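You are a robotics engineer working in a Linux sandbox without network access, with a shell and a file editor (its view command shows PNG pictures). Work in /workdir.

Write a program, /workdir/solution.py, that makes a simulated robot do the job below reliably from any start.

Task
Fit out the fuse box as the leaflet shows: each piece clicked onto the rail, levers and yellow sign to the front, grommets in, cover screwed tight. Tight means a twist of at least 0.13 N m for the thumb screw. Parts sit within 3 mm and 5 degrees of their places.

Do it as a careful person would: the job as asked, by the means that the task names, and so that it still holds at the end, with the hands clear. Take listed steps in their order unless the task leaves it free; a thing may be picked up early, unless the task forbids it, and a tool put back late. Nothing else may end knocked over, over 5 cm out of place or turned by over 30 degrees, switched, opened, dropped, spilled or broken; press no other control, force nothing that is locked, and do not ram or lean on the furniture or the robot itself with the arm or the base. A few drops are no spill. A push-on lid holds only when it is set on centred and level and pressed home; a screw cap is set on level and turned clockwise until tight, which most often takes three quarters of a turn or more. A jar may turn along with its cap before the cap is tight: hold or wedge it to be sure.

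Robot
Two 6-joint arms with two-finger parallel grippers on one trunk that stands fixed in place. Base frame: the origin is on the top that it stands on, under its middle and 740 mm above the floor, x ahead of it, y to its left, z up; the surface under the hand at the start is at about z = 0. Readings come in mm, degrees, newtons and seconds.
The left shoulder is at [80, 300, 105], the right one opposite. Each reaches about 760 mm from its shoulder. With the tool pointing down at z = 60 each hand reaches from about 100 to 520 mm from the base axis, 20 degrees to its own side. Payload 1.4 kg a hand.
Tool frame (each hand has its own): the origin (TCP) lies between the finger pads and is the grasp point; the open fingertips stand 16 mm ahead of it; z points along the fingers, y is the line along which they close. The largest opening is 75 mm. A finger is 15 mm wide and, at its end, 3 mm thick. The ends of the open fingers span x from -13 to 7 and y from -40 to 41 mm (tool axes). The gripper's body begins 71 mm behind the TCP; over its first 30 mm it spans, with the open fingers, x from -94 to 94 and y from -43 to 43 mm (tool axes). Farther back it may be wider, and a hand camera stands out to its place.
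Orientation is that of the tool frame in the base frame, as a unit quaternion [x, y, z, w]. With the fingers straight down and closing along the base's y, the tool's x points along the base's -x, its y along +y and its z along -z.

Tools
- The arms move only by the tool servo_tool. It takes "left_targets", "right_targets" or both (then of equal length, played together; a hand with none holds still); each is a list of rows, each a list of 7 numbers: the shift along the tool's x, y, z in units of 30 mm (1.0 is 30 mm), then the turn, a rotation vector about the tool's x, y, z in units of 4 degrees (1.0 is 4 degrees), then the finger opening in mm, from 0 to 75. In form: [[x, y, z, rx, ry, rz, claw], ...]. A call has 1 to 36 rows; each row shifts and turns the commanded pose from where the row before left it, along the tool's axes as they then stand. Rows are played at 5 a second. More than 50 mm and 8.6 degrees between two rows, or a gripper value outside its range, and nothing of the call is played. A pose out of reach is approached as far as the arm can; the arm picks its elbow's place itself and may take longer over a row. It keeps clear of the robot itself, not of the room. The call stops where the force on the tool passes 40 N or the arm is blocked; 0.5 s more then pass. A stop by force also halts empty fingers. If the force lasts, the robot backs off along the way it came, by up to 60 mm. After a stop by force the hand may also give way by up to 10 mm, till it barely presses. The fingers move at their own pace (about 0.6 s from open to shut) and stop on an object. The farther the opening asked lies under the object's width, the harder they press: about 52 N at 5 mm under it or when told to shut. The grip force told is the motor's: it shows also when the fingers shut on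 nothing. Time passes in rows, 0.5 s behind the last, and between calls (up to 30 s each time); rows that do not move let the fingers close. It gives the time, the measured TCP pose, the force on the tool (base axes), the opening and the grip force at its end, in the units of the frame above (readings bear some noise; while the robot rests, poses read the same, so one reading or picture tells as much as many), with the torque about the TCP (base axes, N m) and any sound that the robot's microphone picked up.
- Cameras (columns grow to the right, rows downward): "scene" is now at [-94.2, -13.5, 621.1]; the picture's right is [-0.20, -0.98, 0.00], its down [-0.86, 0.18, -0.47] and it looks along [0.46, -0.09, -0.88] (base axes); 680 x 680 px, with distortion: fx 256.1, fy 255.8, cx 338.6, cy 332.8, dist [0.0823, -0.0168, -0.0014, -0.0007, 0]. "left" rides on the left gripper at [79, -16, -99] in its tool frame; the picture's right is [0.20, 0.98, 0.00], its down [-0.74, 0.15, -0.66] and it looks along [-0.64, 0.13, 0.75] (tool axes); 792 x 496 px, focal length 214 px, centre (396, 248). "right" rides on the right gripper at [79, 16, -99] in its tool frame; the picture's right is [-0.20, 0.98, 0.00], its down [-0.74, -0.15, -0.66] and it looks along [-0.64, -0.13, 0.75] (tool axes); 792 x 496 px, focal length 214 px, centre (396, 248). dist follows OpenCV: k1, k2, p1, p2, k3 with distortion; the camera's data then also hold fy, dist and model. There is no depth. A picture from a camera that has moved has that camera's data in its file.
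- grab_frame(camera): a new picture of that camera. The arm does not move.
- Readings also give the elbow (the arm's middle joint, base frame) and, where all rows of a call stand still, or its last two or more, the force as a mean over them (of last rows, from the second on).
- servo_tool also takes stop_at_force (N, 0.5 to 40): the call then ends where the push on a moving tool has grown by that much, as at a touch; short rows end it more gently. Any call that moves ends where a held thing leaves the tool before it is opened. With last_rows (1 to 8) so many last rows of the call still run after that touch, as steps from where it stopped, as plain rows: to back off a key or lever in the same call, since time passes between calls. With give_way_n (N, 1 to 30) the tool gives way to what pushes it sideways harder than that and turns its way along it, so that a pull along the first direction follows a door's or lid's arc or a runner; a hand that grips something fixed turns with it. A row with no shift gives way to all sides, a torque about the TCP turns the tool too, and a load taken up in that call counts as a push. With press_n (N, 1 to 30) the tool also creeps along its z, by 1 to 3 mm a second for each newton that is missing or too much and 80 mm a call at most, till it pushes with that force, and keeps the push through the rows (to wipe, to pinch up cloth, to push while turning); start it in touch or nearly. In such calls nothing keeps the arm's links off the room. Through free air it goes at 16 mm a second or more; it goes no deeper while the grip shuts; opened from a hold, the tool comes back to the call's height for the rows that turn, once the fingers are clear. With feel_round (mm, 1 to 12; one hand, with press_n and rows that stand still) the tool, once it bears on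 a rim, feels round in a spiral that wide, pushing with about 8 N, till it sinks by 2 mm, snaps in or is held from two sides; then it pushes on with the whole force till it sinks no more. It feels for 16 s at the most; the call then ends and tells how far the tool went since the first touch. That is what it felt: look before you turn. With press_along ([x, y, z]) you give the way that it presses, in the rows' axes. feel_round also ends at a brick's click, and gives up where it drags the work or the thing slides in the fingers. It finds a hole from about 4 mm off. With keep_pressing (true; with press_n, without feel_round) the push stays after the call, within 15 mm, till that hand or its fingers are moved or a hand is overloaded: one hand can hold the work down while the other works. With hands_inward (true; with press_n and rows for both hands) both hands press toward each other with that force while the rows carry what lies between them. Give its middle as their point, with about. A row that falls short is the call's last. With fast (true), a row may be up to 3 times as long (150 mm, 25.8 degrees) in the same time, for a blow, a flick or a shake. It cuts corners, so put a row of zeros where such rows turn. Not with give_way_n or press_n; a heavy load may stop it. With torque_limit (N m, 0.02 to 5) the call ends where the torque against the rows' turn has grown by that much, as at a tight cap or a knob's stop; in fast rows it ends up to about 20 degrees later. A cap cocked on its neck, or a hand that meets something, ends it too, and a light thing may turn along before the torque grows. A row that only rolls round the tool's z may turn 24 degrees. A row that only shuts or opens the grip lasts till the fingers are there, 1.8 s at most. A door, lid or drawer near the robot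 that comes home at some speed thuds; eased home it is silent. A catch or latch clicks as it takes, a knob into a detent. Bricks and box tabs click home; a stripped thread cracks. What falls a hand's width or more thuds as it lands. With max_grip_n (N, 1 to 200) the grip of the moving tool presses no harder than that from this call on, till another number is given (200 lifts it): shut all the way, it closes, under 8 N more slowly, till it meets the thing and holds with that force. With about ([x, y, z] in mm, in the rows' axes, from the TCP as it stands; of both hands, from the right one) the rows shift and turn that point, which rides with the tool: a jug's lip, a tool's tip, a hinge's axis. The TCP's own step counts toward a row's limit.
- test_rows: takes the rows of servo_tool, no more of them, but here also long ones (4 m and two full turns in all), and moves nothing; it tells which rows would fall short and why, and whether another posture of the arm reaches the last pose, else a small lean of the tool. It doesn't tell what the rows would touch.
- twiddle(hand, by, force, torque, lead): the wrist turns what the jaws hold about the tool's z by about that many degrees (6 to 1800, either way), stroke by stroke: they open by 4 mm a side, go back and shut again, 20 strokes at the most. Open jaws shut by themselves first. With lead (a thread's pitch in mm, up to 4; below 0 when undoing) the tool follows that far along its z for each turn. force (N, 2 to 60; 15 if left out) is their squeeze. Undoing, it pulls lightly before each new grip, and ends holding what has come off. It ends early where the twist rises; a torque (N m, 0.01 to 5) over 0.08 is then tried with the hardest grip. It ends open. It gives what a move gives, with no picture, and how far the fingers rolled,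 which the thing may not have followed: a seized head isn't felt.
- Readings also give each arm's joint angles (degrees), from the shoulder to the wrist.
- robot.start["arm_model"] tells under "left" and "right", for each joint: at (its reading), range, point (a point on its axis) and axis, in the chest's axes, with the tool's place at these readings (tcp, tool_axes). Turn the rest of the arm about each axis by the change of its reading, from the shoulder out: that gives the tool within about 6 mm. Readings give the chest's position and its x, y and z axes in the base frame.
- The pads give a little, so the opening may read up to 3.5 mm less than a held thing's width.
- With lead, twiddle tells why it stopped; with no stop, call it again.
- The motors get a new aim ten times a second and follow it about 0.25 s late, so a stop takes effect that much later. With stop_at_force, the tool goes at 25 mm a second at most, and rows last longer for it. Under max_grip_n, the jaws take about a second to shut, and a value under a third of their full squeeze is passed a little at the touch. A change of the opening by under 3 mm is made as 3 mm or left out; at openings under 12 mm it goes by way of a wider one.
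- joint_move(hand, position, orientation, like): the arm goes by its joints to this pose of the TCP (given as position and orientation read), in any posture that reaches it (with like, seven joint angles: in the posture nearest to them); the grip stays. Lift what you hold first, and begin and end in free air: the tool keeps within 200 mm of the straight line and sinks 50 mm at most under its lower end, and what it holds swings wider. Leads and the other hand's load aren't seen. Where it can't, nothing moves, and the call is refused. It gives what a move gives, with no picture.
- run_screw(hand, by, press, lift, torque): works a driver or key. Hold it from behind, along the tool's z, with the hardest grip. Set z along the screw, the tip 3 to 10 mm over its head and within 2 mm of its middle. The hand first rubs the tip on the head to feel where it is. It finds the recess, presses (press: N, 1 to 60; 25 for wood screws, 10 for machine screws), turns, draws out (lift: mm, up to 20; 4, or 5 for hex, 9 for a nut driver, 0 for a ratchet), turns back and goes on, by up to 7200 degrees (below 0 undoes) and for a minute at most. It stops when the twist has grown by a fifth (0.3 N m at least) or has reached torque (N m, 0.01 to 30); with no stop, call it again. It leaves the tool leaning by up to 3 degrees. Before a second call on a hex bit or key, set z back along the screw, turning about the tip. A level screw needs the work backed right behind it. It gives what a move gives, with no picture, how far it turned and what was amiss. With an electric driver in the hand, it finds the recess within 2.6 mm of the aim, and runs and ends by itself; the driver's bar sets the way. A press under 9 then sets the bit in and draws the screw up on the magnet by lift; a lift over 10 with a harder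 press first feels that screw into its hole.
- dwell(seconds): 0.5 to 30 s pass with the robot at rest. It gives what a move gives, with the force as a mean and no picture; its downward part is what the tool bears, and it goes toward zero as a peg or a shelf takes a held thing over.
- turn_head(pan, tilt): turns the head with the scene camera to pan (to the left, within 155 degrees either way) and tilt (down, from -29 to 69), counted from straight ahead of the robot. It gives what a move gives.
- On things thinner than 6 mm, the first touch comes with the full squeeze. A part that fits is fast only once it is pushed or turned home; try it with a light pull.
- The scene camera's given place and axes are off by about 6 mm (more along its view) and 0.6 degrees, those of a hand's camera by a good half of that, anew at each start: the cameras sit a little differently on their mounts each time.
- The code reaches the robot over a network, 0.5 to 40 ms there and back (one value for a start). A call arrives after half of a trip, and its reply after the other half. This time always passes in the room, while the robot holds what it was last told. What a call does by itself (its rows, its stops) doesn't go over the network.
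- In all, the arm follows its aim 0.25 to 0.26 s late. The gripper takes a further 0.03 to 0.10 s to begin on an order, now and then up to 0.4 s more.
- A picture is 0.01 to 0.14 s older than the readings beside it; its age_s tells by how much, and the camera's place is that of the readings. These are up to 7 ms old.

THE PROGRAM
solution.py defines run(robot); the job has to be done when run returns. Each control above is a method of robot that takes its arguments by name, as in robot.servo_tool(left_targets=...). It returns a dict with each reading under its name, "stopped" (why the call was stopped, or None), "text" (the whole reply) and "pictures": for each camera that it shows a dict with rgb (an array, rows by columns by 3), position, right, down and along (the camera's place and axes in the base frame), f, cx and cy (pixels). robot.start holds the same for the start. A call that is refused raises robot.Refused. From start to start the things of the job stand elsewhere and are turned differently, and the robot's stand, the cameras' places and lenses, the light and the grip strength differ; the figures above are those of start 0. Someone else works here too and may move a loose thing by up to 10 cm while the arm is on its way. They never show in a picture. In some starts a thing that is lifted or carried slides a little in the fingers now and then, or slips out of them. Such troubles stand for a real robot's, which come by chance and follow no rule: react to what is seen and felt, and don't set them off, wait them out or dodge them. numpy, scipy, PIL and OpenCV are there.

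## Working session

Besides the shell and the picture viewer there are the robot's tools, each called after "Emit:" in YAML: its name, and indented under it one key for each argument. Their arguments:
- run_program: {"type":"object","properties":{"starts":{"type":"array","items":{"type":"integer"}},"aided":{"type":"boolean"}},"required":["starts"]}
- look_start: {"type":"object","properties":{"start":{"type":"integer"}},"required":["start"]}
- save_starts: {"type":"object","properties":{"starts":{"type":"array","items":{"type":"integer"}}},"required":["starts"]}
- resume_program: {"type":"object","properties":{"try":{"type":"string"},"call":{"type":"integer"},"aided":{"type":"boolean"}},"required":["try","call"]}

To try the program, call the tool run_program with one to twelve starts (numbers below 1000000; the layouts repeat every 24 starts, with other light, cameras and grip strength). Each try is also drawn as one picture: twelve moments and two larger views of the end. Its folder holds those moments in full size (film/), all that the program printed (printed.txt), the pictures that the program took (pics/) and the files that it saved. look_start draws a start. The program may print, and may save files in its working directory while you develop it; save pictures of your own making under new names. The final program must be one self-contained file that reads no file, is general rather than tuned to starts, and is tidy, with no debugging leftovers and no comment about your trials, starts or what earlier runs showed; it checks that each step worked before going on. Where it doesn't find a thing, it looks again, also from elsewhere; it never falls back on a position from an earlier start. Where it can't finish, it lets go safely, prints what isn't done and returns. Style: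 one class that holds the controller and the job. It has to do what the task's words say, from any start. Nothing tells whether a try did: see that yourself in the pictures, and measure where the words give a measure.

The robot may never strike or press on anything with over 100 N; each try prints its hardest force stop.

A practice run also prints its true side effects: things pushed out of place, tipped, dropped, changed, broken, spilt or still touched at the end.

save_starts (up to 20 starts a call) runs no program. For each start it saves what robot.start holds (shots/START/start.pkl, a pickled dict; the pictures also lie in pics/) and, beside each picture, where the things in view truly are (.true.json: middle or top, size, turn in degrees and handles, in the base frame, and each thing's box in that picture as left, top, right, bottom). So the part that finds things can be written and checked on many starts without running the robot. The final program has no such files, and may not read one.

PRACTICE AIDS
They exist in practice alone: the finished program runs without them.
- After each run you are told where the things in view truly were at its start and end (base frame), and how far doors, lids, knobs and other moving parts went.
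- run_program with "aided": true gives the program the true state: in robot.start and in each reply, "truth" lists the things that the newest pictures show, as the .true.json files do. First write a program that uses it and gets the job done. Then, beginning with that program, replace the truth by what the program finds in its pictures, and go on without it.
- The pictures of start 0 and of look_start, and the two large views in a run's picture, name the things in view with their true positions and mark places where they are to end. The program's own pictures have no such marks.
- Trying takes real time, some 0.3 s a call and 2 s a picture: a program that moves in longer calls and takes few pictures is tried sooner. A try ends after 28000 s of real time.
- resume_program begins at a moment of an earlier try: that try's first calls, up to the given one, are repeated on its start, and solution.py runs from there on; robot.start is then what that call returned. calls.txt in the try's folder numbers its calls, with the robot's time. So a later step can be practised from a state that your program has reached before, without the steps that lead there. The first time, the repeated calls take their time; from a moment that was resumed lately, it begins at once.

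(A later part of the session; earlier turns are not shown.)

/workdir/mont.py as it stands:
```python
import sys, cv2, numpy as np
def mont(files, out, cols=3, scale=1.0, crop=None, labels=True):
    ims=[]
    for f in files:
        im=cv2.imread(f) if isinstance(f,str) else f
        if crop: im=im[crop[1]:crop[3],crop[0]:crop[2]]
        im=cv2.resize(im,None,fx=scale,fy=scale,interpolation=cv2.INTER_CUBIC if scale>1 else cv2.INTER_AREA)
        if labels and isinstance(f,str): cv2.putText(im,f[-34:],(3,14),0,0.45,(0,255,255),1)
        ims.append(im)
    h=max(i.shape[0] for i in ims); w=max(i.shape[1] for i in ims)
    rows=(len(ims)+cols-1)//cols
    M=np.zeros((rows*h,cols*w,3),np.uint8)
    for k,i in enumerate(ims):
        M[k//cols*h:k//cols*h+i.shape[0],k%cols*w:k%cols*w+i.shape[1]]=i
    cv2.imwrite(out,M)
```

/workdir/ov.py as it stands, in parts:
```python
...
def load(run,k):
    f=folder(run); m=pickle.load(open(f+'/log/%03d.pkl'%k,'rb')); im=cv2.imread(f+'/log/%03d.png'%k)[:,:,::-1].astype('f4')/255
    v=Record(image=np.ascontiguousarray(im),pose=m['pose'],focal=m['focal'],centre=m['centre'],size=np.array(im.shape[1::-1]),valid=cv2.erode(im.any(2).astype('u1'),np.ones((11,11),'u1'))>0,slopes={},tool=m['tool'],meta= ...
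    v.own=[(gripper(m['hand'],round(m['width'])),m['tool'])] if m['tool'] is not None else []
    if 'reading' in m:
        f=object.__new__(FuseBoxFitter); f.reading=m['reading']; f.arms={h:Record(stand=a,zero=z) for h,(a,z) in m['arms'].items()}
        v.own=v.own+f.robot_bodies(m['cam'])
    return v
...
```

```bash
cd /workdir && sed -n 431,820p src/4_class.py
```

```text
            across = sum(sample(slope.mean(2), pixels) * normal for slope, normal in zip(slopes(view, 1.5), edges.normals.T))
            merit = merit + np.clip(across * np.sign(edges.contrast.sum(1)), 0, .5).sum(1)
        start = home @ shift(*offsets[merit.argmax()])
        fits = [fit(view, fingers, home, [(palm, start)], (8, 8, 8, .2, .2, .2), start=start, reaches=(3, 2, 2))
                for view, fingers, palm in views]
        offset = np.linalg.solve(sum(found.information for found in fits),
                                 sum(found.information @ to_vector(inv(home) @ found.pose) for found in fits))
        arm.mount = inv(from_vector(offset)) @ arm.given_mount

    def calibrate(self):
        """Fits the joints' zeros, the arm's stand and its flange to all sightings of the box."""
        arm = self.arm
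        motors, seen, pivots, weights = (np.array(column) for column in zip(*arm.sightings))
        sagging = motors + sag(self.hand, motors)
        spread = np.r_[[3, 1.2, 1.2, 2, 2, 2], [15, 15, 1.5, .6, 1.2], [1, 1, 1, .3, .4, .3]]

        def unpack(errors):
            return errors[:6], about(BASE[self.hand], from_vector([*errors[6:11], 0])), from_vector(errors[11:])

        def misses(step):
            zero, stand, flange = unpack(arm.errors + step)
            camera = stand @ forward(self.hand, sagging + zero) @ flange @ arm.mount
            miss = to_vector(inv(camera @ seen) @ self.box.pose @ pivots)
            return np.r_[(weights @ miss[..., None]).ravel(), (arm.errors + step) / spread]

        arm.errors = arm.errors + least_squares(misses, np.zeros(len(spread)), loss='soft_l1', f_scale=1.5,
                                                x_scale=spread, max_nfev=25).x
        arm.zero, arm.stand, arm.flange = unpack(arm.errors)

    def sight_box(self, view, spread=(1.5, 1.5, 1.5, .4, .4, .4)):
        """Where the box is in a view. A good sighting is kept for calibration."""
        found = track(view, self.box.shape, self.box.pose, self.around(view, self.box), spread, self.box.pose)
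        if found.support > .4 and found.count > 80:
            data = found.information - np.diag(np.array(spread) ** -2.0) + 1e-6 * np.eye(6)
            doubt = 4 * inv(data) + np.diag([.35, .35, .35, .1, .1, .1]) ** 2
            self.arm.sightings.append((view.motors, inv(view.pose) @ found.pose @ found.pivot, found.pivot,
                                       np.linalg.cholesky(inv(doubt)).T))
        return found

    def vantages(self, points, distance, count=6000):
        """Joint angles from which the hand's camera might see points; with how well it sees each."""
        middle = points.mean(0) - BASE[self.hand]
        q = self.random.uniform((-55, -45, 35, 0, -55, -110), (55, 70, 150, 84, 55, 110), (count, 6))
        q[:, 0] = np.clip(q[:, 0] + np.degrees(np.arctan2(middle[1], middle[0])), LOWEST[0] + 5, HIGHEST[0] - 5)
        cameras = self.forward(q) @ self.arm.mount
        local = carry(inv(cameras), points)
        u, v = np.moveaxis(local[..., :2] / np.maximum(local[..., 2:], 1), -1, 0)
        free = (abs(u) < 1.4) & (v > -.95) & (v < np.interp(abs(u), (0, .6, 1.2), (-.22, -.2, .5)))
        steep = unit(cameras[:, None, :3, 3] - points)[..., 2]
        merit = free * np.clip(steep / .7, 0, 1) * np.minimum(distance / np.maximum(norm(local, axis=2), 1), 1)
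        self.chart()
        best = np.argsort(-merit.sum(1))[:1200]
        best = best[self.room(q[best]) >= MARGINS[-1]]
        best = best[self.room(q[best] + (0, 3, 0, 0, 0, 0)) >= MARGINS[-1]]
        return q[best], merit[best]

    def prepare(self, hand):
        """Puts a hand to work; the first time, calibrates it on the box."""
        self.hand = hand
        if self.arm.sightings:
            return
        corners = carry(self.box.pose, grid((-150, 0, 150), (-75, 75), (RIM,)))
        q, merit = self.vantages(corners, 300, 20000)
        q = q[merit.sum(1) >= min(.8 * merit.sum(1).max(), np.sort(merit.sum(1))[::-1][:150].min())]
        chosen = [q[0]]
        for _ in range(8):
            chosen.append(q[np.argmax(np.min([norm((q - other) * (1, 1, 1, 1.5, 1.5, .5), axis=1) for other in chosen], 0))])
        while chosen:
            goal = chosen.pop(np.argmin([abs(other - self.joints()).max() for other in chosen]))
            self.travel(self.forward(goal))
            if self.arm.mount is self.arm.given_mount:
                self.find_fingers()
            before = len(self.arm.sightings)
            self.sight_box(self.look(), (12, 12, 8, 3, 3, 3) if before < 3 else (5, 5, 4, 1.5, 1.5, 1.5))
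            if len(self.arm.sightings) > before:
                self.calibrate()
        if len(self.arm.sightings) < 3:
            raise RuntimeError('the hand camera does not find the box')

    def refresh(self, view, thing, spread=ON_BENCH):
        """Measures a thing on the bench anew. Tells whether it is still there."""
        found = track(view, thing.shape, levelled(thing.kind, thing.pose), self.around(view, thing), spread)
        if found.support < ENOUGH.get(thing.kind, .62) - .15:
            return False
        thing.pose = found.pose
        self.check_facing(view, thing)
        return True

    def check_facing(self, view, thing):
        """Weighs which way round a lever or the cover's sign is."""
        if thing.kind == COVER or (thing.kind in CAPS and thing.kind != 'blanking piece'):
            other = thing.pose @ MIRROR[1]
            thing.facing += difference(view, thing.shape, thing.pose, other, self.around(view, thing))
            if thing.facing < 0:
                thing.pose, thing.facing = other, -thing.facing

    def measure_grip(self, view):
        """Finds how the held thing sits in the fingers."""
        thing = self.held
        pivoted = view.tool @ about((-1, 0, 7), turn(Y, (0, -12, 12, -24, 24))) @ self.grip
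        fits = [track(view, thing.shape, pose, self.around(view, thing), IN_HAND, view.tool @ turn(X, 90)) for pose in pivoted]
        found = max(fits, key=lambda result: result.count * result.support * (1.3 if result is fits[0] else 1))
        if found.support > .25:
            thing.pose, self.grip = found.pose, inv(view.tool) @ found.pose
        return found

    # ------------------------------------------------------------ finding the things

    def loose(self, *kinds):
        return [thing for thing in self.others(self.held) if thing.kind in (kinds or PARTS) and not thing.seated]

    def missing(self):
        """The kinds of which not all are accounted for."""
        known = [thing.kind for thing in self.things]
        return {kind for kind in PARTS if known.count(kind) < PARTS.count(kind)}

    def stray_points(self, view, margin):
        """Where on the bench a view shows edges that belong to nothing known."""
        points = on_level(view, strays(view, self.around(view), margin), 10)
        return points[self.on_bench(points, 25)]

    def surplus(self, thing):
        return thing.kind in PARTS and [other.kind for other in self.things].count(thing.kind) > PARTS.count(thing.kind)

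    def identify(self, view, points):
        """Tries the shapes of the job on what shows these stray edges. Returns the kind and pose that fit best."""
        others, known = self.around(view), [thing.kind for thing in self.things]
        guesses = [(kind, model(kind).shape, *lie) for kind in (WIDE[0], ORDER[3], GROMMET, SCREW)
                   + (COVER,) * (COVER not in known) for lie in model(kind).lies]
        if HOLDER not in known:
            guesses += [(HOLDER, loaded_holder(screws), np.eye(4), 360 if screws == 1 else 180) for screws in range(3)]
        trials, sight = [], unit(points - view.pose[:3, 3])
        for kind, shape, rest, turns in guesses:
            yaws = np.arange(0, turns, min(20, 800 / shape.radius))
            found = search(view, shape, [rest], [points.mean(0)[:2]], yaws, max(35, .9 * shape.radius), others)
            if found.support < .4:
                continue
            if kind in CAPS:
                kind = cap_kind(view, kind, found.pose, others)
                shape = model(kind).shape
                found = max((fit(view, shape, found.pose @ way, others, ON_BENCH) for way in MIRROR),
                            key=lambda result: result.count * result.support)
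            found.kind, found.alike = kind, likeness(view, shape, found.pose, others)
            found.share = (cast([(shape, found.pose)], view.pose[:3, 3], sight, 4).body == 0).mean()
            trials.append(found)
        self.trials = trials
        good = [trial for trial in trials if trial.count > 25 and trial.share > .3 and trial.support > ENOUGH.get(trial.kind, .62)
                and trial.alike > (.3 if trial.kind in (SCREW, HOLDER) else .45) and self.on_bench(trial.pose[:3, 3])]
        return max(good, key=lambda trial: trial.count * trial.support ** 2, default=None)

    def well_seen(self, view, kind, pose, *skip):
        skin = carry(pose, model(kind).skin)
        skin = skin[skin[:, 2] > .6 * skin[:, 2].max()]
        return plain_to_see(view.pose[:3, 3], skin).all() and in_sight(view, skin, self.around(view, *skip)).mean() > .85

    def find_standing_screws(self, view):
        shape = model(SCREW).shape
        for pose in (holder.pose @ stand for holder in self.loose(HOLDER) for stand in STANDS):
            taken = any(apart(screw.pose, pose)[0] < 8 for screw in self.loose(SCREW))
            if not taken and self.well_seen(view, SCREW, pose):
                found = track(view, shape, pose, self.around(view), (2, 2, 1, .6, .6, .1))
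                self.trials = [Record(kind='stand', support=found.support, count=found.count, alike=likeness(view, shape, found.pose, self.around(view)), share=0)]; self.trace('stand', None)
                if found.support > .45 and found.count > 15:
                    self.add(SCREW, found.pose)

    def scan(self, view):
        """Checks the known things in a view and adds new ones. Returns the points that it can make nothing of."""
        self.refresh(view, self.loose(LEAFLET)[0])
        for thing in self.loose(*PARTS, HOLDER):
            if self.well_seen(view, thing.kind, thing.pose, thing) and (self.surplus(thing) or not self.refresh(view, thing)):
                self.things = self.others(thing)
        puzzles = np.zeros((0, 3))
        for _ in range(16):
            self.find_standing_screws(view)
            points = self.stray_points(view, 5)
            points = points[plain_to_see(view.pose[:3, 3], points) & ~within(points, puzzles, 3)]
            points = points[densest(points, 35)]
            if len(points) < 12:
                break
            found = self.identify(view, points)
            if found:
                self.check_facing(view, self.add(found.kind, found.pose))
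            else:
                puzzles = np.vstack([puzzles, points])
        return np.vstack([puzzles] + [carry(thing.pose, thing.shape.middle) for thing in self.loose() if self.surplus(thing)])

    def survey(self, points, weights, wanted=None):
        """Looks at points of the bench until they have been seen well, or a wanted kind of thing has turned up.

        What stays a puzzle from several sides is charted as an unknown obstacle.
        """
        self.things = [thing for thing in self.things
                       if thing.kind != UNKNOWN or not within(thing.shape.middle[None], points[weights > 0], 40)[0]]
        self.surveying, eyes, failures = True, [], np.zeros(len(points))
        while len(eyes) < 18 and (wanted is None or wanted in self.missing()):
            bodies = [(thing.shape, thing.pose) for thing in self.things] + [(shape, np.eye(4)) for shape in robot_shapes()[0]]
            weights[(cast(bodies, ZENITH, unit(points - ZENITH), 12).body >= 0) & (failures == 0)] = 0
            goal = self.best_vantage(points, weights, eyes)
            if goal is None:
                break
            self.travel(self.forward(goal))
            view = self.look()
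            eyes.append(view.pose[:3, 3])
            puzzling = within(points, self.scan(view), 24)
            seen = plain_to_see(eyes[-1], points) & in_sight(view, points, self.around(view, *self.loose()), 5)
            failures = (failures + puzzling) * (puzzling | ~seen)
            weights[:] = np.where(puzzling, np.maximum(8 - 2 * failures, 0), weights * np.where(seen, 0, .97))
        height = max([15] + [36 for _ in self.missing()])
        if self.missing() or not self.loose(HOLDER):
            for point in points[failures >= 3]:
                self.add(UNKNOWN, np.eye(4), solid([(disc(*point[:2], 16, (0, height), 8), DARK)], 99))
        else:
            self.things = self.others(*self.loose(UNKNOWN))
        self.surveying = False

    def best_vantage(self, points, weights, eyes):
        """Joint angles for a view, from a new side, of the place with most weight. Gives up what can't be seen."""
        while True:
            open_points = np.nonzero(weights)[0]
            focus = open_points[densest(points[open_points], 190, weights[open_points])]
            if weights[focus].sum() < 2.5:
                return None
            targets = points[self.random.choice(focus, 50, p=weights[focus] / weights[focus].sum())]
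            q, merit = self.vantages(targets, 230)
            order, values = np.argsort(-merit.sum(1))[:80], []
            for k in order:
                eye = (self.forward(q[k]) @ self.arm.mount)[:3, 3]
                bodies = [(thing.shape, thing.pose) for thing in self.loose(BOX, LEAFLET)]
                bodies += zip(robot_shapes()[1:3], self.links(q[k]))
                free = (cast(bodies, eye, unit(targets - eye), 6).body < 0) & plain_to_see(eye, targets)
                values.append(merit[k] @ free * min([1] + [norm(eye - other) / 100 for other in eyes]))
            if values and max(values) > 5:
                return q[order[np.argmax(values)]]
            weights[focus] = 0

    def park(self):
        """Folds the arm, turned as far to its own side as there is room."""
        self.chart()
        postures = np.array([(swing * SIDE[self.hand], *FOLDED) for swing in range(60, -61, -20)])
        self.travel(self.forward(postures[np.argmax(self.room(postures))]))

    def take_stock(self):
        """Finds the bench, the box and the loose things, and calibrates the arm that is to fit them."""
        views = self.look_round()
        for self.hand in SIDE:
            self.take_aim()
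            self.glide([np.r_[self.aimed()[0], FOLDED]])
        views += self.look_round()
        self.find_bench(views)
        self.find_box(views)
        points = self.bench_points(30, 10)
        weights = np.ones(len(points))
        for view in views:
            weights[in_sight(view, points, self.around(view), 15)] = 0
        for view in views:
            weights[within(points, self.stray_points(view, 15), 25)] = 2
        far, near = sorted(SIDE, key=lambda hand: -norm(BASE[hand] - self.box.pose[:3, 3]))
        self.hand = far
        self.park()
        self.prepare(near)
        self.survey(points, weights * (norm(points - BASE[self.hand], axis=1) < 800))

    # ------------------------------------------------------------ planning

    def grasp_costs(self, poses, grasps):
        """For a thing in each of these poses, the cost of each grasp; infinite where it won't do."""
        tools = poses[:, None] @ np.array([grasp.pose for grasp in grasps])
        (q, slack), (back, back_slack) = (self.inverse(tools @ shift(z=-way)) for way in (0, BACK))
        slack = np.minimum(slack, back_slack + 1)
        good = (slack > 3.5) & (tools[..., 2, 2] < -.3)
        room = np.zeros(good.shape)
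        opening = max(opening_for(grasp) for grasp in grasps)
        room[good] = self.clearance(q[good], opening)
        for share in (.5, 1):
            good &= room > 4.5
            room[good] = np.minimum(room[good], self.clearance((q + share * (back - q))[good], opening) + 2)
        good &= room > 4.5
        cost = 10 / np.maximum(slack, 1) + 8 / np.maximum(room - 2, 1) + [grasp.cost for grasp in grasps]
        return np.where(good, cost, np.inf)

    def free_places(self, thing, count):
        """Resting poses for a thing on free spots of the bench."""
        shape = model(thing.kind)
        rests = np.array([rest for rest in shape.rests if thing.kind != SCREW or rest[2, 2] < .7])
        angle, radius = self.random.uniform((-2.2, 170), (2.2, 440), (8 * count, 2)).T
        x, y, _ = BASE[self.hand]
        poses = (shift(x + radius * np.cos(angle), y + radius * np.sin(angle))
                 @ turn(Z, self.random.uniform(0, 360, len(angle))) @ rests[np.arange(len(angle)) % len(rests)])
        points = carry(poses, shape.skin)
        return poses[self.on_bench(points, 60).all(1) & (self.gaps(points).min(1) >= 10)][:count]

    def plan(self, thing, seat):
        """The next grasp on the cheapest way to a thing's seat, and where it takes the thing."""
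        grasps = model(thing.kind).grasps
        starts, ends = symmetries(thing.kind, levelled(thing.kind, thing.pose)), symmetries(thing.kind, seat)
        self.chart(thing, *[other for other in self.things if other.seated and thing.kind in CAPS])
        last = self.grasp_costs(ends, grasps) + [0 if grasp.seats else np.inf for grasp in grasps]
        self.chart(thing)
        first = self.grasp_costs(starts, grasps)
        to_go, targets = last.min(0), ends[last.argmin(0)]
        onward = np.zeros(len(grasps), bool)
        if (first.min(0) + to_go).min() > 12:
            places = self.free_places(thing, 600)
            costs = self.grasp_costs(places, grasps)
            way = norm(places[:, :2, 3] - thing.pose[:2, 3], axis=1) / 250
            for _ in range(3):
                via = costs + (8 + way + (costs + to_go).min(1))[:, None]
                better = via.min(0) < to_go
                to_go[better], targets[better] = via.min(0)[better], places[via.argmin(0)[better]]
                onward |= better
        start, k = np.unravel_index((first + to_go).argmin(), first.shape)
        return Record(cost=first[start, k] + to_go[k], hand=self.hand, grasp=grasps[k], start=starts[start],
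                      target=targets[k], final=not onward[k])

    # ------------------------------------------------------------ handling

    def pick(self, thing, seat):
        """Goes to a thing, looks at it from close by, takes it and lifts it. Returns the plan that it follows."""
        for _ in range(4):
            step = self.plan(thing, seat)
            if not np.isfinite(step.cost):
                raise RuntimeError('no grasp for the ' + thing.kind)
            self.arm.opening = opening_for(step.grasp)
            self.travel(step.start @ step.grasp.pose @ shift(z=-BACK))
            thing.pose = step.start
            if not self.refresh(self.look(), thing):
                raise RuntimeError('the %s is not where it was' % thing.kind)
            way, angle = apart(thing.pose, step.start)
            if way < 8 and (angle < 8 or thing.kind == SCREW):
                break
        else:
            raise RuntimeError('the %s does not stay put' % thing.kind)
        goal = thing.pose @ step.grasp.pose
        self.move(goal @ shift(z=-6))
        self.settle(goal @ shift(z=-6), 1.5, tries=2)
        self.move(goal)
        self.settle(goal, 1.0, tries=2)
        tool = self.tool()
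        self.set_fingers(0)
        if not step.grasp.width - 5 < self.width < step.grasp.width + 2:
            raise RuntimeError('the grasp of the %s missed' % thing.kind)
        self.held, self.grip, self.span = thing, self.squared(inv(tool) @ thing.pose, step.grasp), self.width
        self.glide(self.column(self.tool(), 25), .3)
        return step

    @staticmethod
    def squared(grip, grasp):
        """A grip after the fingers have centred the thing and squared it up."""
        change = to_vector(grip @ grasp.pose)
        return from_vector(change * (1, 0, 1, 0, 1, 0)) @ inv(grasp.pose)

    def let_go(self, room=20):
        """Opens the fingers and draws the hand back."""
        thing = self.held
        thing.pose, self.held = self.tool() @ self.grip, None
        self.set_fingers(min(75, round(self.width + room)))
        start = self.forward(self.aimed())
        path, slack = self.inverse(start @ shift(z=-np.linspace(5, BACK, 8)))
        self.glide(path[slack > 0], .35)

    def set_down(self, pose):
        """Sets the held thing on the bench in a resting pose."""
        thing = self.held
        self.travel(shift(z=22) @ pose @ inv(self.grip), .8)
        self.measure_grip(self.look())
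        goal = pose @ inv(self.grip)
        self.move(shift(z=5) @ goal)
        self.settle(shift(z=5) @ goal, 2, tries=2)
        self.move(shift(z=-9) @ self.forward(self.aimed()), .25)
        self.relax()
        self.let_go()
        if not self.refresh(self.look(), thing):
            raise RuntimeError('the %s did not stay as it was set down' % thing.kind)

    def fetch(self, thing, seat):
        """Gets a thing into the hand with a grasp that can seat it. Returns the seat's pose for that grasp."""
        for _ in range(6):
            step = self.pick(thing, self.box.pose @ seat)
            if step.final:
                return inv(self.box.pose) @ step.target
            self.set_down(step.target)
        raise RuntimeError('no way to bring the %s to its place' % thing.kind)
```

```bash
cd /workdir && cat src/5_job.py; cat harness.py; cat off.py
```

```text
    # ------------------------------------------------------------ fitting

    def survey_seat(self):
        """Measures the held thing and the box in one picture. Returns the box's pose as seen from here."""
        view = self.look()
        self.measure_grip(view)
        found = self.sight_box(view)
        return found.pose if found.support > .3 else self.box.pose

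    def hold_at(self, pose, tolerance):
        goal = pose @ inv(self.grip)
        self.move(goal)
        self.settle(goal, tolerance, self.grip[:3, 3])

    def reaches(self, pose):
        return self.inverse(pose @ inv(self.grip))[1] > 1.5

    def offset(self, pose):
        """Where the held thing is, seen from a pose, with the arm's bending under load taken off."""
        q = self.joints()
        return to_vector(inv(pose) @ self.forward(q - SAG * STIFFNESS * (self.aimed() - q)) @ self.grip)

    def press(self, pose, force=(0, 0, 0), rows=4, point=(0, 0, 0)):
        """Aims the held thing at a pose and beyond, so that a point of it presses with a force in the pose's axes.

        Tells whether it was heard to click.
        """
        q = self.inverse(pose @ inv(self.grip))[0]
        aim = q + joint_torques(self.links(q), carry(pose, point), pose[:3, :3] @ force) * (1 / STIFFNESS + SAG)
        rows = max(rows, int(max(apart(*self.forward([self.aimed(), aim])) / np.array([25, 5]))) + 1)
        self.play(np.linspace(self.aimed(), aim, rows + 1)[1:])
        return 'snap' in self.reading['text'] or 'click' in self.reading['text']

    def clip_on(self, thing, place):
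        """Hooks a piece's front foot on the rail, against its neighbour or the end stop, and presses it home."""
        seat = self.fetch(thing, place)
        self.travel(self.box.pose @ shift(-9, 0, 22) @ seat @ inv(self.grip), .7)
        tilt, beside = about((0, 18, 0), turn(X, 3.5)), 10 if thing.kind == ORDER[0] else 20
        for _ in range(4):
            home = self.survey_seat() @ place
            turned = inv(place) @ seat
            self.grip = self.grip @ inv(turned)
            seat = place
            self.press(home @ shift(-4, -3, beside) @ tilt); self.trace('beside', home)
            self.press(home @ shift(0, -3, beside) @ tilt, (1.5, 0, 0)); self.trace('against', home)
            self.press(home @ shift(0, -3, 4) @ tilt, (1.5, 0, -2)); self.trace('touch', home)
            self.press(home @ shift(0, 0, 2) @ tilt, (1.5, 3, -2)); self.trace('hook', home)
            self.press(home @ shift(0, 0, 1), (1, 2, -4)); self.trace('level', home)
            clicked = self.offset(home)[Z] < 4 and any(self.press(home, (.5, 0, -force)) for force in (12, 24, 32, 39, 46, 52))
            self.trace('pressed', home)
            self.press(home); self.trace('relaxed', home)
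            if clicked:
                self.let_go(12)
                thing.pose, thing.seated = self.box.pose @ place, True
                return
            self.press(home @ shift(-2, 0, 24))
        raise RuntimeError('the %s does not click in' % thing.kind)

    def slot_in(self, thing, place):
        """Dips a corner of a grommet into its notch, slides it up to the notch's side and pushes it down."""
        seat = self.fetch(thing, place)
        tilts = [turn(Y, 13 * way) for way in BOTH]
        k = np.argmax([self.inverse(self.box.pose @ seat @ shift(z=34) @ tilt @ inv(self.grip))[1] for tilt in tilts])
        way, tilt = BOTH[k], tilts[k]
        self.travel(self.box.pose @ seat @ shift(-4 * way, 0, 42) @ tilt @ inv(self.grip), .7)
        for attempt in range(5):
            home = self.survey_seat() @ seat
            aside = way * (5 + attempt)
            self.hold_at(home @ shift(-4 * way, 0, 35) @ tilt, .8); self.trace('over', home)
            self.press(home @ shift(-4 * way, 0, 23) @ tilt); self.trace('dip', home)
            if self.offset(home)[Z] < 26:
                self.press(home @ shift(z=23.5) @ tilt, (aside, 0, 0)); self.trace('hook', home)
                self.press(home @ shift(z=22) @ turn(Y, 3 * way), (aside, 0, -2)); self.trace('level', home)
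                self.press(home @ shift(z=14), (aside / 2, 0, -3)); self.trace('half', home)
                if self.offset(home)[Z] < 20:
                    for force in (5, 15, 28):
                        self.press(home, (0, 0, -force)); self.trace('press', home)
                    self.press(home); self.trace('relaxed', home)
                    self.let_go(12)
                    thing.pose, thing.seated = self.box.pose @ seat, True
                    return
            self.press(home @ shift(-4 * way, 0, 42) @ tilt)
        raise RuntimeError('the grommet does not go into its notch')

    def put_on(self, thing, place):
        """Dips the front right corner of the cover's window beside the pieces, slides it up to them and lowers it."""
        self.fetch(thing, place)
        tilt = about((-100, 23, 0), turn(X, 4) @ turn(Y, 1))
        self.travel(self.box.pose @ place @ shift(3, -3, 36) @ inv(self.grip), .6)
        for _ in range(5):
            home = self.survey_seat() @ place
            self.hold_at(home @ shift(3, -3, 25) @ tilt, 1.2); self.trace('over', home)
            self.press(home @ shift(3, -3, 12) @ tilt, (0, 0, -1.5)); self.trace('touch', home)
            self.press(home @ shift(z=10) @ tilt, (-3, 3, -1.5)); self.trace('hook', home)
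            self.press(home @ shift(z=5), (-1.5, 1.5, -3)); self.trace('level', home)
            self.press(home, (0, 0, -5)); self.trace('down', home)
            self.press(home); self.trace('relaxed', home)
            if self.offset(home)[Z] < 3:
                self.let_go(12)
                thing.pose, thing.seated = self.box.pose @ place, True
                return
            self.press(home @ shift(z=32))
        raise RuntimeError('the cover does not go on')

    def stand_in(self, thing, place):
        """Rocks a screw's tip into the cover's hole, stirs it into the post and starts the thread."""
        seat = self.fetch(thing, place)
        cover = next(other for other in self.things if other.kind == COVER)
        self.travel(self.box.pose @ seat @ shift(z=24) @ inv(self.grip), .7)
        for attempt, heading in enumerate((0, 180, 90, 270) * 2):
            view = self.look()
            self.measure_grip(view)
            found = track(view, cover.shape, cover.pose, self.around(view, cover), (2, 2, 1, .3, .3, .5), cover.pose)
            home = (found.pose if found.support > .4 else cover.pose) @ shift(z=-RIM) @ seat
            way = turn(Z, heading)
            tilt, short = way @ turn(Y, 10) @ inv(way), shift(*carry(way, (-1.5, 0, 0)))
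            if not self.reaches(home @ shift(z=15) @ tilt):
                continue
            self.hold_at(home @ short @ shift(z=15) @ tilt, .7); self.trace('over', home)
            self.press(home @ short @ shift(z=9) @ tilt, (0, 0, -1)); self.trace('touch', home)
            self.press(home @ shift(z=9) @ tilt, carry(way, (2.5, 0, -1.5))); self.trace('hook', home)
            self.press(home @ shift(z=7), carry(way, (1.5, 0, -2.5))); self.trace('level', home)
            if self.offset(home)[Z] < 10 + attempt / 2 and self.start_thread(home):
                self.let_go(14)
                thing.pose, thing.seated = self.box.pose @ seat @ shift(z=4), True
                return
            self.press(home @ shift(z=24))
        raise RuntimeError('the screw does not find its thread')

    def start_thread(self, home):
        """Stirs the held screw in the cover's hole and turns it a little. Tells whether it then holds against a pull."""
        turns = [pose for pose in home @ turn(Z, np.arange(15, -26, -5)) if self.reaches(pose @ shift(z=5))] or [home]
        for heading in (0, 180, 90, 270, 45, 225, 135, 315):
            self.press(turns[0] @ shift(z=5), carry(turn(Z, heading), (3.5, 0, -2)), 3)
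        self.press(turns[0] @ shift(z=5), (0, 0, -4)); self.trace('down', home)
        self.press(turns[-1] @ shift(z=5), (0, 0, -4))
        self.press(turns[-1] @ shift(z=5), (0, 0, -1)); self.trace('turned', home)
        low = self.offset(home)[Z]
        self.press(turns[-1] @ shift(z=low + 4), (0, 0, 6)); self.trace('pull', home)
        if self.offset(home)[Z] > low + 2.5:
            return False
        self.press(turns[-1] @ shift(z=low))
        return True

    def tighten(self, _, place):
        """Turns a screw clockwise, stroke by stroke, until the wrist feels well over the twist asked for."""
        screw = min(self.things, key=lambda thing: apart(thing.pose, self.box.pose @ place)[0])
        self.chart(screw)
        poses = self.box.pose @ place @ shift(z=2.5) @ turn(Z, -np.arange(0, 720, 3)) @ model(SCREW).grasps[0].pose
        q, slack = self.inverse(poses)
        good = (slack > 6) & (self.clearance(q, 36) > 3)
        arc = max(np.split(np.arange(len(q)), np.nonzero(~good)[0]), key=len)[1:]
        if len(arc) < 20:
            raise RuntimeError('no room to turn the screw')
        back, forth = q[arc], self.inverse(shift(z=-2) @ poses[arc])[0]
        self.arm.opening = 36
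        self.travel(poses[arc[0]])
        firm = tight = False
        for _ in range(1100 // len(arc) + 4):
            self.settle(poses[arc[0]], 1.5, tries=2)
            self.set_fingers(0)
            if not 14 < self.width < 21:
                raise RuntimeError('the fingers miss the screw')
            twists = [self.play([angles]) or self.reading[self.hand + '_wrist_torque'][Z] for angles in forth[1:6]] if firm else [0] * 5
            self.trace('twists %s' % twists, None)
            tight = np.mean(twists[1:]) > TWIST
            if tight:
                self.relax()
            else:
                firm = 'torque' in (self.follow(forth[5 * firm:], torque_limit=.14) or '')
            self.set_fingers(36)
            if tight:
                screw.pose = self.box.pose @ place
                return
            self.glide(back[np.argmin(abs(back - self.aimed()).max(1))::-1])
        raise RuntimeError('the screw does not get tight')

    # ------------------------------------------------------------ the whole job

    def choose(self, kind, place):
        """The loose thing of a kind that is easiest to bring to a place."""
        if not self.loose(kind):
            points = self.bench_points(30, 10)
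            self.survey(points, 1.0 * (norm(points - BASE[self.hand], axis=1) < 800), kind)
        things = self.loose(kind)
        if not things:
            raise RuntimeError('no %s is to be seen' % kind)
        return min(things, key=lambda thing: self.plan(thing, self.box.pose @ place).cost) if things[1:] else things[0]

    def put_away(self):
        """Sets the held thing down close by, if possible where it can be taken again."""
        thing = self.held
        self.chart()
        places = self.free_places(thing, 900)
        costs = (self.grasp_costs(places, [Record(pose=inv(self.grip), width=self.width, cost=0)])[:, 0]
                 + np.minimum(self.grasp_costs(places, model(thing.kind).grasps).min(1), 99))
        if np.isfinite(costs).any():
            return self.set_down(places[np.argmin(costs + apart(places, self.tool() @ self.grip)[0] / 100)])
        pose = self.tool() @ self.grip
        places = shift(*(places[:, :3, 3] - pose[:3, 3]).T[:2], -carry(pose, thing.shape.corners)[:, 2].min()) @ pose
        self.set_down(places[np.argmax(self.inverse(places @ inv(self.grip))[1])])

    def recover(self, thing):
        """Frees the hand, or else looks for a thing round where it was last known to be."""
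        if self.held:
            return self.put_away()
        self.set_fingers(min(75, round(self.width) + 20))
        if thing and not thing.seated:
            self.things = self.others(thing)
            points = self.bench_points(30, 10)
            self.survey(points, 1.0 * (norm((points - thing.pose[:3, 3])[:, :2], axis=1) < 150), thing.kind)

    def steps(self):
        """The leaflet's steps: what is done, the kind of thing that it takes, and its place in the box."""
        widths = np.array([18 * (1 + (kind in WIDE)) for kind in ORDER])
        posts = [shift(POST_X * side, 0, RIM - 7) for side in BOTH]
        return ([(self.slot_in, GROMMET, shift(NOTCH_X * side, WALL_Y, NOTCH_Z)) for side in BOTH]
                + [(self.clip_on, kind, shift(x, 0, FOOT)) for kind, x in zip(ORDER, 99 - widths.cumsum() + widths / 2)]
                + [(self.put_on, COVER, shift(z=RIM))]
                + [(self.stand_in, SCREW, post) for post in posts] + [(self.tighten, None, post) for post in posts])

    def do_step(self, action, kind, place):
        thing = None
        for attempt in range(8):
            try:
                if attempt:
                    self.recover(thing)
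                thing = kind and self.choose(kind, place)
                return action(thing, place)
            except RuntimeError as trouble:
                print('Trying again: %s.' % trouble)
        raise RuntimeError('no more tries')

    def stand_clear(self):
        """Sets down what the hand holds and folds the arm."""
        for _ in range(3):
            try:
                self.recover(None)
                return self.park()
            except RuntimeError as trouble:
                print('While standing clear: %s.' % trouble)

    def work(self):
        steps = self.steps()
        try:
            self.take_stock()
            self.mark('stock')
            while steps:
                self.do_step(*steps[0])
                steps.pop(0)
                self.mark('s%d' % (15 - len(steps)))
            print('The fuse box is fitted out.')
        except (RuntimeError, self.robot.Refused) as trouble:
            print('Stopped: %s.' % trouble)
            print('Not done: %s.' % ', '.join(kind or 'tightening a screw' for _, kind, _ in steps))
        self.stand_clear()

    def trace(self, tag, home):
        pass

    def mark(self, name):
        pass
import os
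os.environ['OPENBLAS_NUM_THREADS']='1'
import sys,time,pickle,re,json,glob,traceback
import core
from core import *
cv2.setNumThreads(1)
np.set_printoptions(precision=1,suppress=True,linewidth=220)
KIND={'isolator':ORDER[0],'trip switch':ORDER[1],'cooker trip':ORDER[2],'ring trip':ORDER[3],'heater trip':ORDER[4],'shed trip':ORDER[5],'lighting trip':ORDER[6],'blanking piece':ORDER[8],'cable grommet':GROMMET,'fuse box cover':COVER,'thumb screw':SCREW,'leaflet':LEAFLET}
def true_pose(t):
    k=KIND[t['name']]; m=model(k); mid=m.shape.middle
    if k==LEAFLET: return shift(*t['centre'][:2])@turn(Z,t['yaw'])
    R=turn(Z,t['yaw'])
    if t['tilt']>45: R=R@turn(Y,90)@turn(Z,180) if k in CAPS else R@turn(Y,90)
    return shift(*t['centre'])@R@shift(*-mid)
def fmt(M):
    return '%s ypr%s'%(M[:3,3],Rotation.from_matrix(M[:3,:3]).as_euler('ZYX',degrees=True) if abs(M[2,0])<.8 else np.array([np.degrees(np.arctan2(M[1,2],M[0,2])),M[2,0]*90]))
class Spy:
    """counts calls, prints sounds and stops"""
    def __init__(s,robot): s.r=robot; s.start=robot.start; s.Refused=robot.Refused; s.n=0; s.pics=0; s.truth=None; s.clock=robot.start['clock']
    def __getattr__(s,name):
        f=getattr(s.r,name)
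        def g(**kw):
            r=f(**kw); s.n+=1; s.clock=r.get('clock',s.clock)
            if name=='grab_frame': s.truth=r.get('truth'); s.pics+=1
            for l in r['text'].split('\n'):
                if re.search('sound|heard|microph|fell short|falls short',l) and 'none' not in l: print('   [%d] %s'%(s.n,l[:300]))
            if r.get('stopped'): print('   [%d] STOP %s'%(s.n,r['stopped'][:300]))
            return r
        return g
class Dev(FuseBoxFitter):
    def __init__(s,robot):
        spy=Spy(robot)
        if 'left' not in spy.start.get('pictures',{}) or 'right' not in spy.start.get('pictures',{}):
            spy.start=dict(spy.start,pictures=pickle.load(open('/workdir/shots/0/start.pkl','rb'))['pictures'])
        super().__init__(spy); s.t0=time.time(); s.k=0; os.makedirs('log',exist_ok=True)
    def say(s,*a): print('%d t%.0f'%(s.robot.n,s.robot.clock),*a,flush=True)
    def record(s,view,cam):
        view.k=s.k=s.k+1
        cv2.imwrite('log/%03d.png'%view.k,(view.image[:,:,::-1]*255).round().astype('u1'))
        view.meta=dict(motors=getattr(view,'motors',None),mount=s.arm.mount,zero=s.arm.zero,cam=cam,pose=view.pose,focal=view.focal,centre=view.centre,tool=getattr(view,'tool',None),width=s.width,hand=s.hand,truth=s.robot.truth,call=s.robot.n,reading={k:v for k,v in s.reading.items() if k not in('pictures','text','truth')},arms={h:(a.stand,a.zero) for h,a in s.arms.items()},
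            things=[(t.kind,t.pose,t.seated) for t in s.things if t.kind!=UNKNOWN],held=s.held and s.held.kind,fits=[])
        s.dump(view)
    def dump(s,view): pickle.dump(view.meta,open('log/%03d.pkl'%view.k,'wb'))
    def note(s,view,kind,pose): view.meta['fits'].append((kind,pose)); s.dump(view)
    def look(s):
        v=super().look(); s.record(v,s.hand); return v
    def look_round(s):
        V=super().look_round()
        for v in V: s.record(v,'scene')
        return V
    def identify(s,view,place):
        f=super().identify(view,place)
        s.say('#%d id'%view.k,place.mean(0)[:2],len(place),'->',f and f.kind,'|',' '.join('%s %.2f/%d/%.2f/%.1f'%(t.kind[:4],t.support,t.count,t.alike,t.share) for t in s.trials if t.support>.35))
        if f: s.note(view,f.kind,f.pose)
        return f
    def audit(s,n):
        seen={}
        for c in ('scene','left','right'):
            for t in json.load(open('/workdir/shots/%d/pics/000_%s.true.json'%(n%24,c)))['things']: seen[tuple(t['centre'])]=t
        for t in s.things:
            T=[x for x in seen.values() if KIND[x['name']]==t.kind]
            if T:
                c=carry(t.pose,t.shape.middle); x=min(T,key=lambda x:norm(x['centre']-c)); print('  map %-8s err %s %s | y%d t%d f%.1f'%(t.kind[:8],c-x['centre'],fmt(t.pose).split('ypr')[1],x['yaw'],x['tilt'],t.facing))
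            else: print('  map',t.kind,carry(t.pose,t.shape.middle))
        print('  missing',s.missing(),'bench',to_vector(s.bench.pose)[5],s.bench.reach,len(s.walls))
    def truly(s,thing):
        c=carry(thing.pose,thing.shape.middle); T=[t for t in s.robot.truth or [] if KIND[t['name']]==thing.kind]
        if not T: return ''
        t=min(T,key=lambda t:norm(t['centre']-c)); return 'TRUE %s y%d t%d err %s'%(t['centre'],t['yaw'],t['tilt'],c-t['centre'])
    def sight_box(s,view,*a):
        f=super().sight_box(view,*a); s.note(view,BOX,f.pose); s.say('#%d box %.2f n%d'%(view.k,f.support,f.count),to_vector(inv(s.box.pose)@f.pose)); return f
    def refresh(s,view,thing,*a):
        p=thing.pose; ok=super().refresh(view,thing,*a); s.note(view,thing.kind,thing.pose)
        s.say('#%d see'%view.k,thing.kind,ok,'%.2f'%core.LAST.support,'moved',to_vector(inv(p)@thing.pose),'facing %.1f'%thing.facing,s.truly(thing)); return ok
    def measure_grip(s,view):
        g=s.grip; f=super().measure_grip(view); s.note(view,s.held.kind,f.pose); s.say('#%d grip %.2f n%d'%(view.k,f.support,f.count),to_vector(s.grip@inv(g)),'w',s.width); return f
    def plan(s,thing,*a):
        t=time.time(); p=super().plan(thing,*a); s.say('plan',thing.kind,p.hand,'cost %.1f'%p.cost,'lean',p.grasp.lean,'w',p.grasp.width,'final' if p.final else fmt(p.target),'%.1fs'%(time.time()-t)); return p
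    def state(s,tag,box=None,seat=None):
        r=s.reading; h=s.hand; e=''
        if s.held: e=s.offset((s.box.pose if box is None else box)@(np.eye(4) if seat is None else seat))
        s.say(tag,e,'lag',(s.forward(s.aimed())-s.tool())[:3,3],'F',r[h+'_ft_force'],'w',s.width)
    def settle(s,goal,tolerance=1.,point=(0,0,0),tries=5):
        n=s.robot.n; e0=norm(carry(goal,point)-carry(s.tool(),point)); super().settle(goal,tolerance,point,tries)
        if s.verbose: s.say('  settle %.1f -> %.1f (%.1f deg) in %d'%(e0,norm(carry(goal,point)-carry(s.tool(),point)),apart(goal,s.tool())[1],s.robot.n-n))
    verbose=False
    def trace(s,tag,home):
        if tag=='stand': t=s.trials[0]; s.say('  stand %.2f/%d/%.2f'%(t.support,t.count,t.alike))
        elif home is None: s.say(tag)
        else: s.state(tag,home)
    def mark(s,name):
        if name=='stock': s.audit(s.number)
        s.checkpoint(name)
    number=int(os.getcwd().split('start')[-1]) if 'start' in os.getcwd() else 0
    def recover(s,thing):
        s.say('RECOVER',thing and thing.kind,'held',bool(s.held),'w',s.width,'tool',s.tool()[:3,3])
        if thing and not s.held:
            s.look(); s.say('  truth',[(t['centre'],t['yaw'],t['tilt']) for t in s.robot.truth or [] if KIND[t['name']]==thing.kind])
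        super().recover(thing)
    def first(s,kind): return [t for t in s.things if t.kind==kind and not t.seated][0]
    def checkpoint(s,name):
        d={k:v for k,v in s.__dict__.items() if k not in('robot','reading','heights','bulky','t0')}
        d['_n']=s.robot.n; pickle.dump(d,open('state_%s.pkl'%name,'wb')); s.say('CHECKPOINT',name,'call',s.robot.n)
    def restore(s,path):
        s.__dict__.update(pickle.load(open(path,'rb'))); s.robot.n=s.__dict__.pop('_n',0)
        for t in s.things:
            if t.kind!=UNKNOWN: t.shape=model(t.kind).shape
    def cheat(s,start,box):
        """coarse map from the saved truth"""
        seen={}
        for c in ('scene','left','right'):
            for t in json.load(open('/workdir/shots/%d/pics/000_%s.true.json'%(start%24,c)))['things']: seen[tuple(t['centre'])]=t
        s.box=s.add(BOX,box)
        for t in seen.values(): s.add(KIND[t['name']],true_pose(t))
        s.add(HOLDER,box@shift(440,-60))
        s.bench=Record(pose=np.eye(4),reach=np.array([700,1100,100,400])); s.surveying=False
_track=core.track
def track(*a,**k):
    core.LAST=_track(*a,**k); return core.LAST
core.track=track

def full(robot,state=None,first=0,cls=None):
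    out=sys.stdout; sys.stdout=open('log.txt','w',buffering=1)
    s=(cls or Dev)(robot)
    try:
        if state:
            s.restore(state); steps=s.steps()[first:]; s.steps=lambda: steps; s.take_stock=lambda: None; s.audit=lambda n: None
            s.checkpoint=lambda name: Dev.checkpoint(Bare(s),name)
        s.work()
    except Exception: traceback.print_exc(file=sys.stdout); print('Stopped: CRASH')
    s.say('END cpu %.0f'%time.process_time()); sys.stdout.close(); sys.stdout=out
    L=[l.strip()[:70] for l in open('log.txt') if re.match('Trying|Stopped|The fuse|While|.*END cpu',l)]
    print(' | '.join('%s%s'%(l.replace('Trying again: ',''),' x%d'%len(g) if len(g)>1 else '') for l,g in ((l,list(g)) for l,g in itertools.groupby(L)))[-600:])
def Bare(s):
    b=object.__new__(Dev); b.__dict__.update({k:v for k,v in s.__dict__.items() if not callable(v) or k=='robot'}); return b
from harness import *
from ov import folder,load,draw,bodies
from mont import mont
def offline(run,state=None,k=None):
    f=folder(run); S=sorted(glob.glob(f+'/state_*.pkl'),key=os.path.getmtime)
    s=object.__new__(FuseBoxFitter); s.__dict__.update(pickle.load(open(f+'/state_%s.pkl'%state if state else S[-1],'rb')))
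    k=k or s.k; m=pickle.load(open(f+'/log/%03d.pkl'%k,'rb')); s.reading=m['reading']
    for t in s.things:
        if t.kind!=UNKNOWN: t.shape=model(t.kind).shape
    return s
def why(s,thing,pose=None):
    s.chart(thing); G=model(thing.kind).grasps
    for p in symmetries(thing.kind,levelled(thing.kind,thing.pose if pose is None else pose))[:2]:
      for g in G:
        t=p@g.pose
        if t[2,2]>-.3: continue
        q,sl=s.inverse(t); qb,sb=s.inverse(t@shift(z=-BACK))
        if sl>-3: print('  w%d lean %4d down %.2f slack %.1f back %.1f room %.1f %.1f'%(g.width,g.lean,t[2,2],sl,sb,*s.clearance(np.array([q,qb]),opening_for(g))),q.round())
```

```bash
cd /workdir && ls; cat t_bench.py; cat ov.py
```

```text
__pycache__
a_cal.py
a_cal2.py
a_fr.py
a_id.py
a_kin.py
a_kin2.py
a_kin_t.py
a_kp.py
ba0.py
boxfits.pkl
build.sh
c_small.py
core.py
core0.py
dev.py
harness.py
kin.py
lay.py
m_box.py
m_cov.py
m_fing.py
m_piece.py
m_piece2.py
m_small.py
models.py
mont.py
off.py
ov.py
pics
runs
shots
show.py
solution.py
src
src_bak1
src_bak2
start0
t1.py
t2.py
t_arm.py
t_bench.py
t_bench2.py
t_cap.py
t_dbg.py
t_grip.py
t_hold.py
t_leaf.py
t_piv.py
t_rect.py
t_scene.py
t_scr.py
t_str.py
t_str2.py
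t_top.py
t_wall.py
v
vis.py
import sys,time
from ov import *
np.set_printoptions(precision=1,suppress=True)
for run in sys.argv[1:]:
    V=[load(run,k) for k in range(1,7)]
    f=object.__new__(FuseBoxFitter); f.walls=[]; f.things=[]; t=time.time(); f.find_bench(V); t1=time.time(); f.find_box(V)
    print(run,to_vector(f.bench.pose)[5].round(),f.bench.reach,len(f.walls),[to_vector(t.pose)[[0,1,5]] for t in f.things],'%.1f %.1f'%(t1-t,time.time()-t1))
"""overlay viewer: ov.py RUN[:start] k,k,k [crop|auto] """
import sys,pickle,glob
from core import *
from mont import mont
def folder(run):
    a=str(run).split(':'); return glob.glob('/workdir/runs/%03d_*%s'%(int(a[0]),'start'+a[1] if len(a)>1 else ''))[0]
def load(run,k):
    f=folder(run); m=pickle.load(open(f+'/log/%03d.pkl'%k,'rb')); im=cv2.imread(f+'/log/%03d.png'%k)[:,:,::-1].astype('f4')/255
    v=Record(image=np.ascontiguousarray(im),pose=m['pose'],focal=m['focal'],centre=m['centre'],size=np.array(im.shape[1::-1]),valid=cv2.erode(im.any(2).astype('u1'),np.ones((11,11),'u1'))>0,slopes={},tool=m['tool'],meta=m,k=k)
    v.own=[(gripper(m['hand'],round(m['width'])),m['tool'])] if m['tool'] is not None else []
    if 'reading' in m:
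        f=object.__new__(FuseBoxFitter); f.reading=m['reading']; f.arms={h:Record(stand=a,zero=z) for h,(a,z) in m['arms'].items()}
        v.own=v.own+f.robot_bodies(m['cam'])
    return v
def bodies(v,skip=None):
    T=list(v.meta['things'])
    if skip is not None:
        c=[i for i,t in enumerate(T) if t[0]==skip[0]]
        if c: T.pop(min(c,key=lambda i:norm(T[i][1][:3,3]-skip[1][:3,3])))
    return v.own+[(model(k).shape,p) for k,p,_ in T]
def draw(v,fits=None,crop=None,size=(860,540),gamma=.75,label=''):
    fits=v.meta['fits'] if fits is None else fits; P=[]
    for k,p in fits:
        e=outline(v,model(k).shape,p,bodies(v,(k,p)))
        if len(e.points):
            o,w=probe(v,e,2); P.append((e.pixels,(w>.3)&(abs(o)<.8),k))
    if crop=='auto' and P:
        u=min(P,key=lambda p:model(p[2]).shape.radius)[0]; c=(u.min(0)+u.max(0))/2; h=np.maximum((u.max(0)-u.min(0))/2+25,(64,40)); crop=(*np.maximum(c-h,0).astype(int),*np.minimum(c+h,v.size).astype(int))
    elif crop in(None,'auto'): crop=(0,0,*v.size)
    x0,y0,x1,y1=crop; s=min(size[0]/(x1-x0),size[1]/(y1-y0))
    z=(np.clip(cv2.resize(v.image[y0:y1,x0:x1,::-1],None,fx=s,fy=s,interpolation=cv2.INTER_CUBIC),0,1)**gamma*255).astype('u1')
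    for u,g,_ in P:
        for p,ok in zip(u,g): cv2.circle(z,tuple((((p-(x0,y0)+.5)*s-.5)*16).astype(int).tolist()),14,(0,255,0) if ok else (0,0,255),-1,cv2.LINE_AA,4)
    cv2.putText(z,'%d %s'%(v.k,label),(3,16),0,.6,(0,255,255),2); return z
if __name__=='__main__':
    ks=[int(k) for k in sys.argv[2].split(',')]; crop=sys.argv[3] if len(sys.argv)>3 else None
    if crop and ',' in crop: crop=tuple(map(int,crop.split(',')))
    cols=2 if len(ks)<5 else 3
    mont([draw(load(sys.argv[1],k),crop=crop,size=(800,500) if cols==2 else (560,350),fits=[] if len(sys.argv)>4 else None) for k in ks],'v/a.png',min(cols,len(ks)))
```

```bash
cd /workdir && python - <<'E'
import json,numpy as np
for n in range(24):
    seen={}
    for c in ('scene','left','right'):
        for t in json.load(open('shots/%d/pics/000_%s.true.json'%(n,c)))['things']: seen[tuple(t['centre'])]=t
    out=[]
    for t in seen.values():
        c=np.array(t['centre'][:2]); l=np.hypot(*(c-(60,300))); r=np.hypot(*(c-(60,-300)))
        d=r if n in(0,5) else l
        if t['name']!='leaflet' and d>560: out.append('%s(%d,%d)t%d L%d R%d'%(t['name'][:6],*c,t['tilt'],l,r))
    print(n,len(seen),' '.join(out))
E
```

```text
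0 15 cable (707,-506)t0 L1033 R679 cable (775,-383)t0 L988 R719 thumb (624,-525)t0 L999 R607 thumb (663,-564)t0 L1053 R658
1 15 trip s(462,697)t90 L564 R1074 lighti(163,855)t90 L564 R1159
2 15 trip s(268,853)t90 L590 R1171 heater(347,802)t90 L578 R1138 lighti(473,777)t90 L630 R1153
3 15 lighti(410,837)t90 L640 R1189
4 15 isolat(536,690)t90 L615 R1098 cooker(348,870)t90 L638 R1204
5 15 ring t(439,133)t90 L414 R575
6 15 cooker(542,718)t90 L638 R1126 heater(179,872)t90 L584 R1178 blanki(350,828)t90 L602 R1164
7 15 lighti(164,888)t90 L597 R1192 lighti(395,842)t90 L637 R1190 blanki(506,688)t90 L591 R1084
8 15 isolat(482,694)t90 L577 R1079 trip s(146,873)t90 L579 R1176 heater(476,803)t90 L652 R1178 lighti(302,814)t90 L568 R1139
9 15 heater(329,821)t90 L586 R1152 lighti(216,893)t90 L613 R1203
10 15 
11 15 trip s(492,789)t90 L652 R1171 lighti(257,864)t90 L597 R1180
12 15 trip s(410,787)t90 L599 R1141
13 15 trip s(410,839)t90 L642 R1191 blanki(206,874)t90 L592 R1183
14 15 heater(255,850)t90 L583 R1166 blanki(469,689)t90 L564 R1070
15 15 
16 15 heater(536,692)t90 L616 R1100 lighti(316,897)t90 L649 R1224 blanki(409,757)t90 L575 R1113
17 15 lighti(445,770)t90 L607 R1137
18 15 isolat(409,826)t90 L631 R1178
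19 15 trip s(493,747)t90 L622 R1133 cooker(389,860)t90 L649 R1205 shed t(206,845)t0 L564 R1154
20 15 lighti(440,827)t90 L649 R1189 blanki(329,837)t90 L600 R1168
21 15 isolat(348,818)t90 L592 R1154 cooker(152,862)t90 L569 R1165 blanki(500,706)t90 L598 R1098
22 15 trip s(482,672)t90 L562 R1059 heater(515,788)t90 L667 R1179 shed t(365,773)t90 L562 R1115 blanki(352,897)t90 L664 R1232
23 15 blanki(397,781)t90 L587 R1132
```

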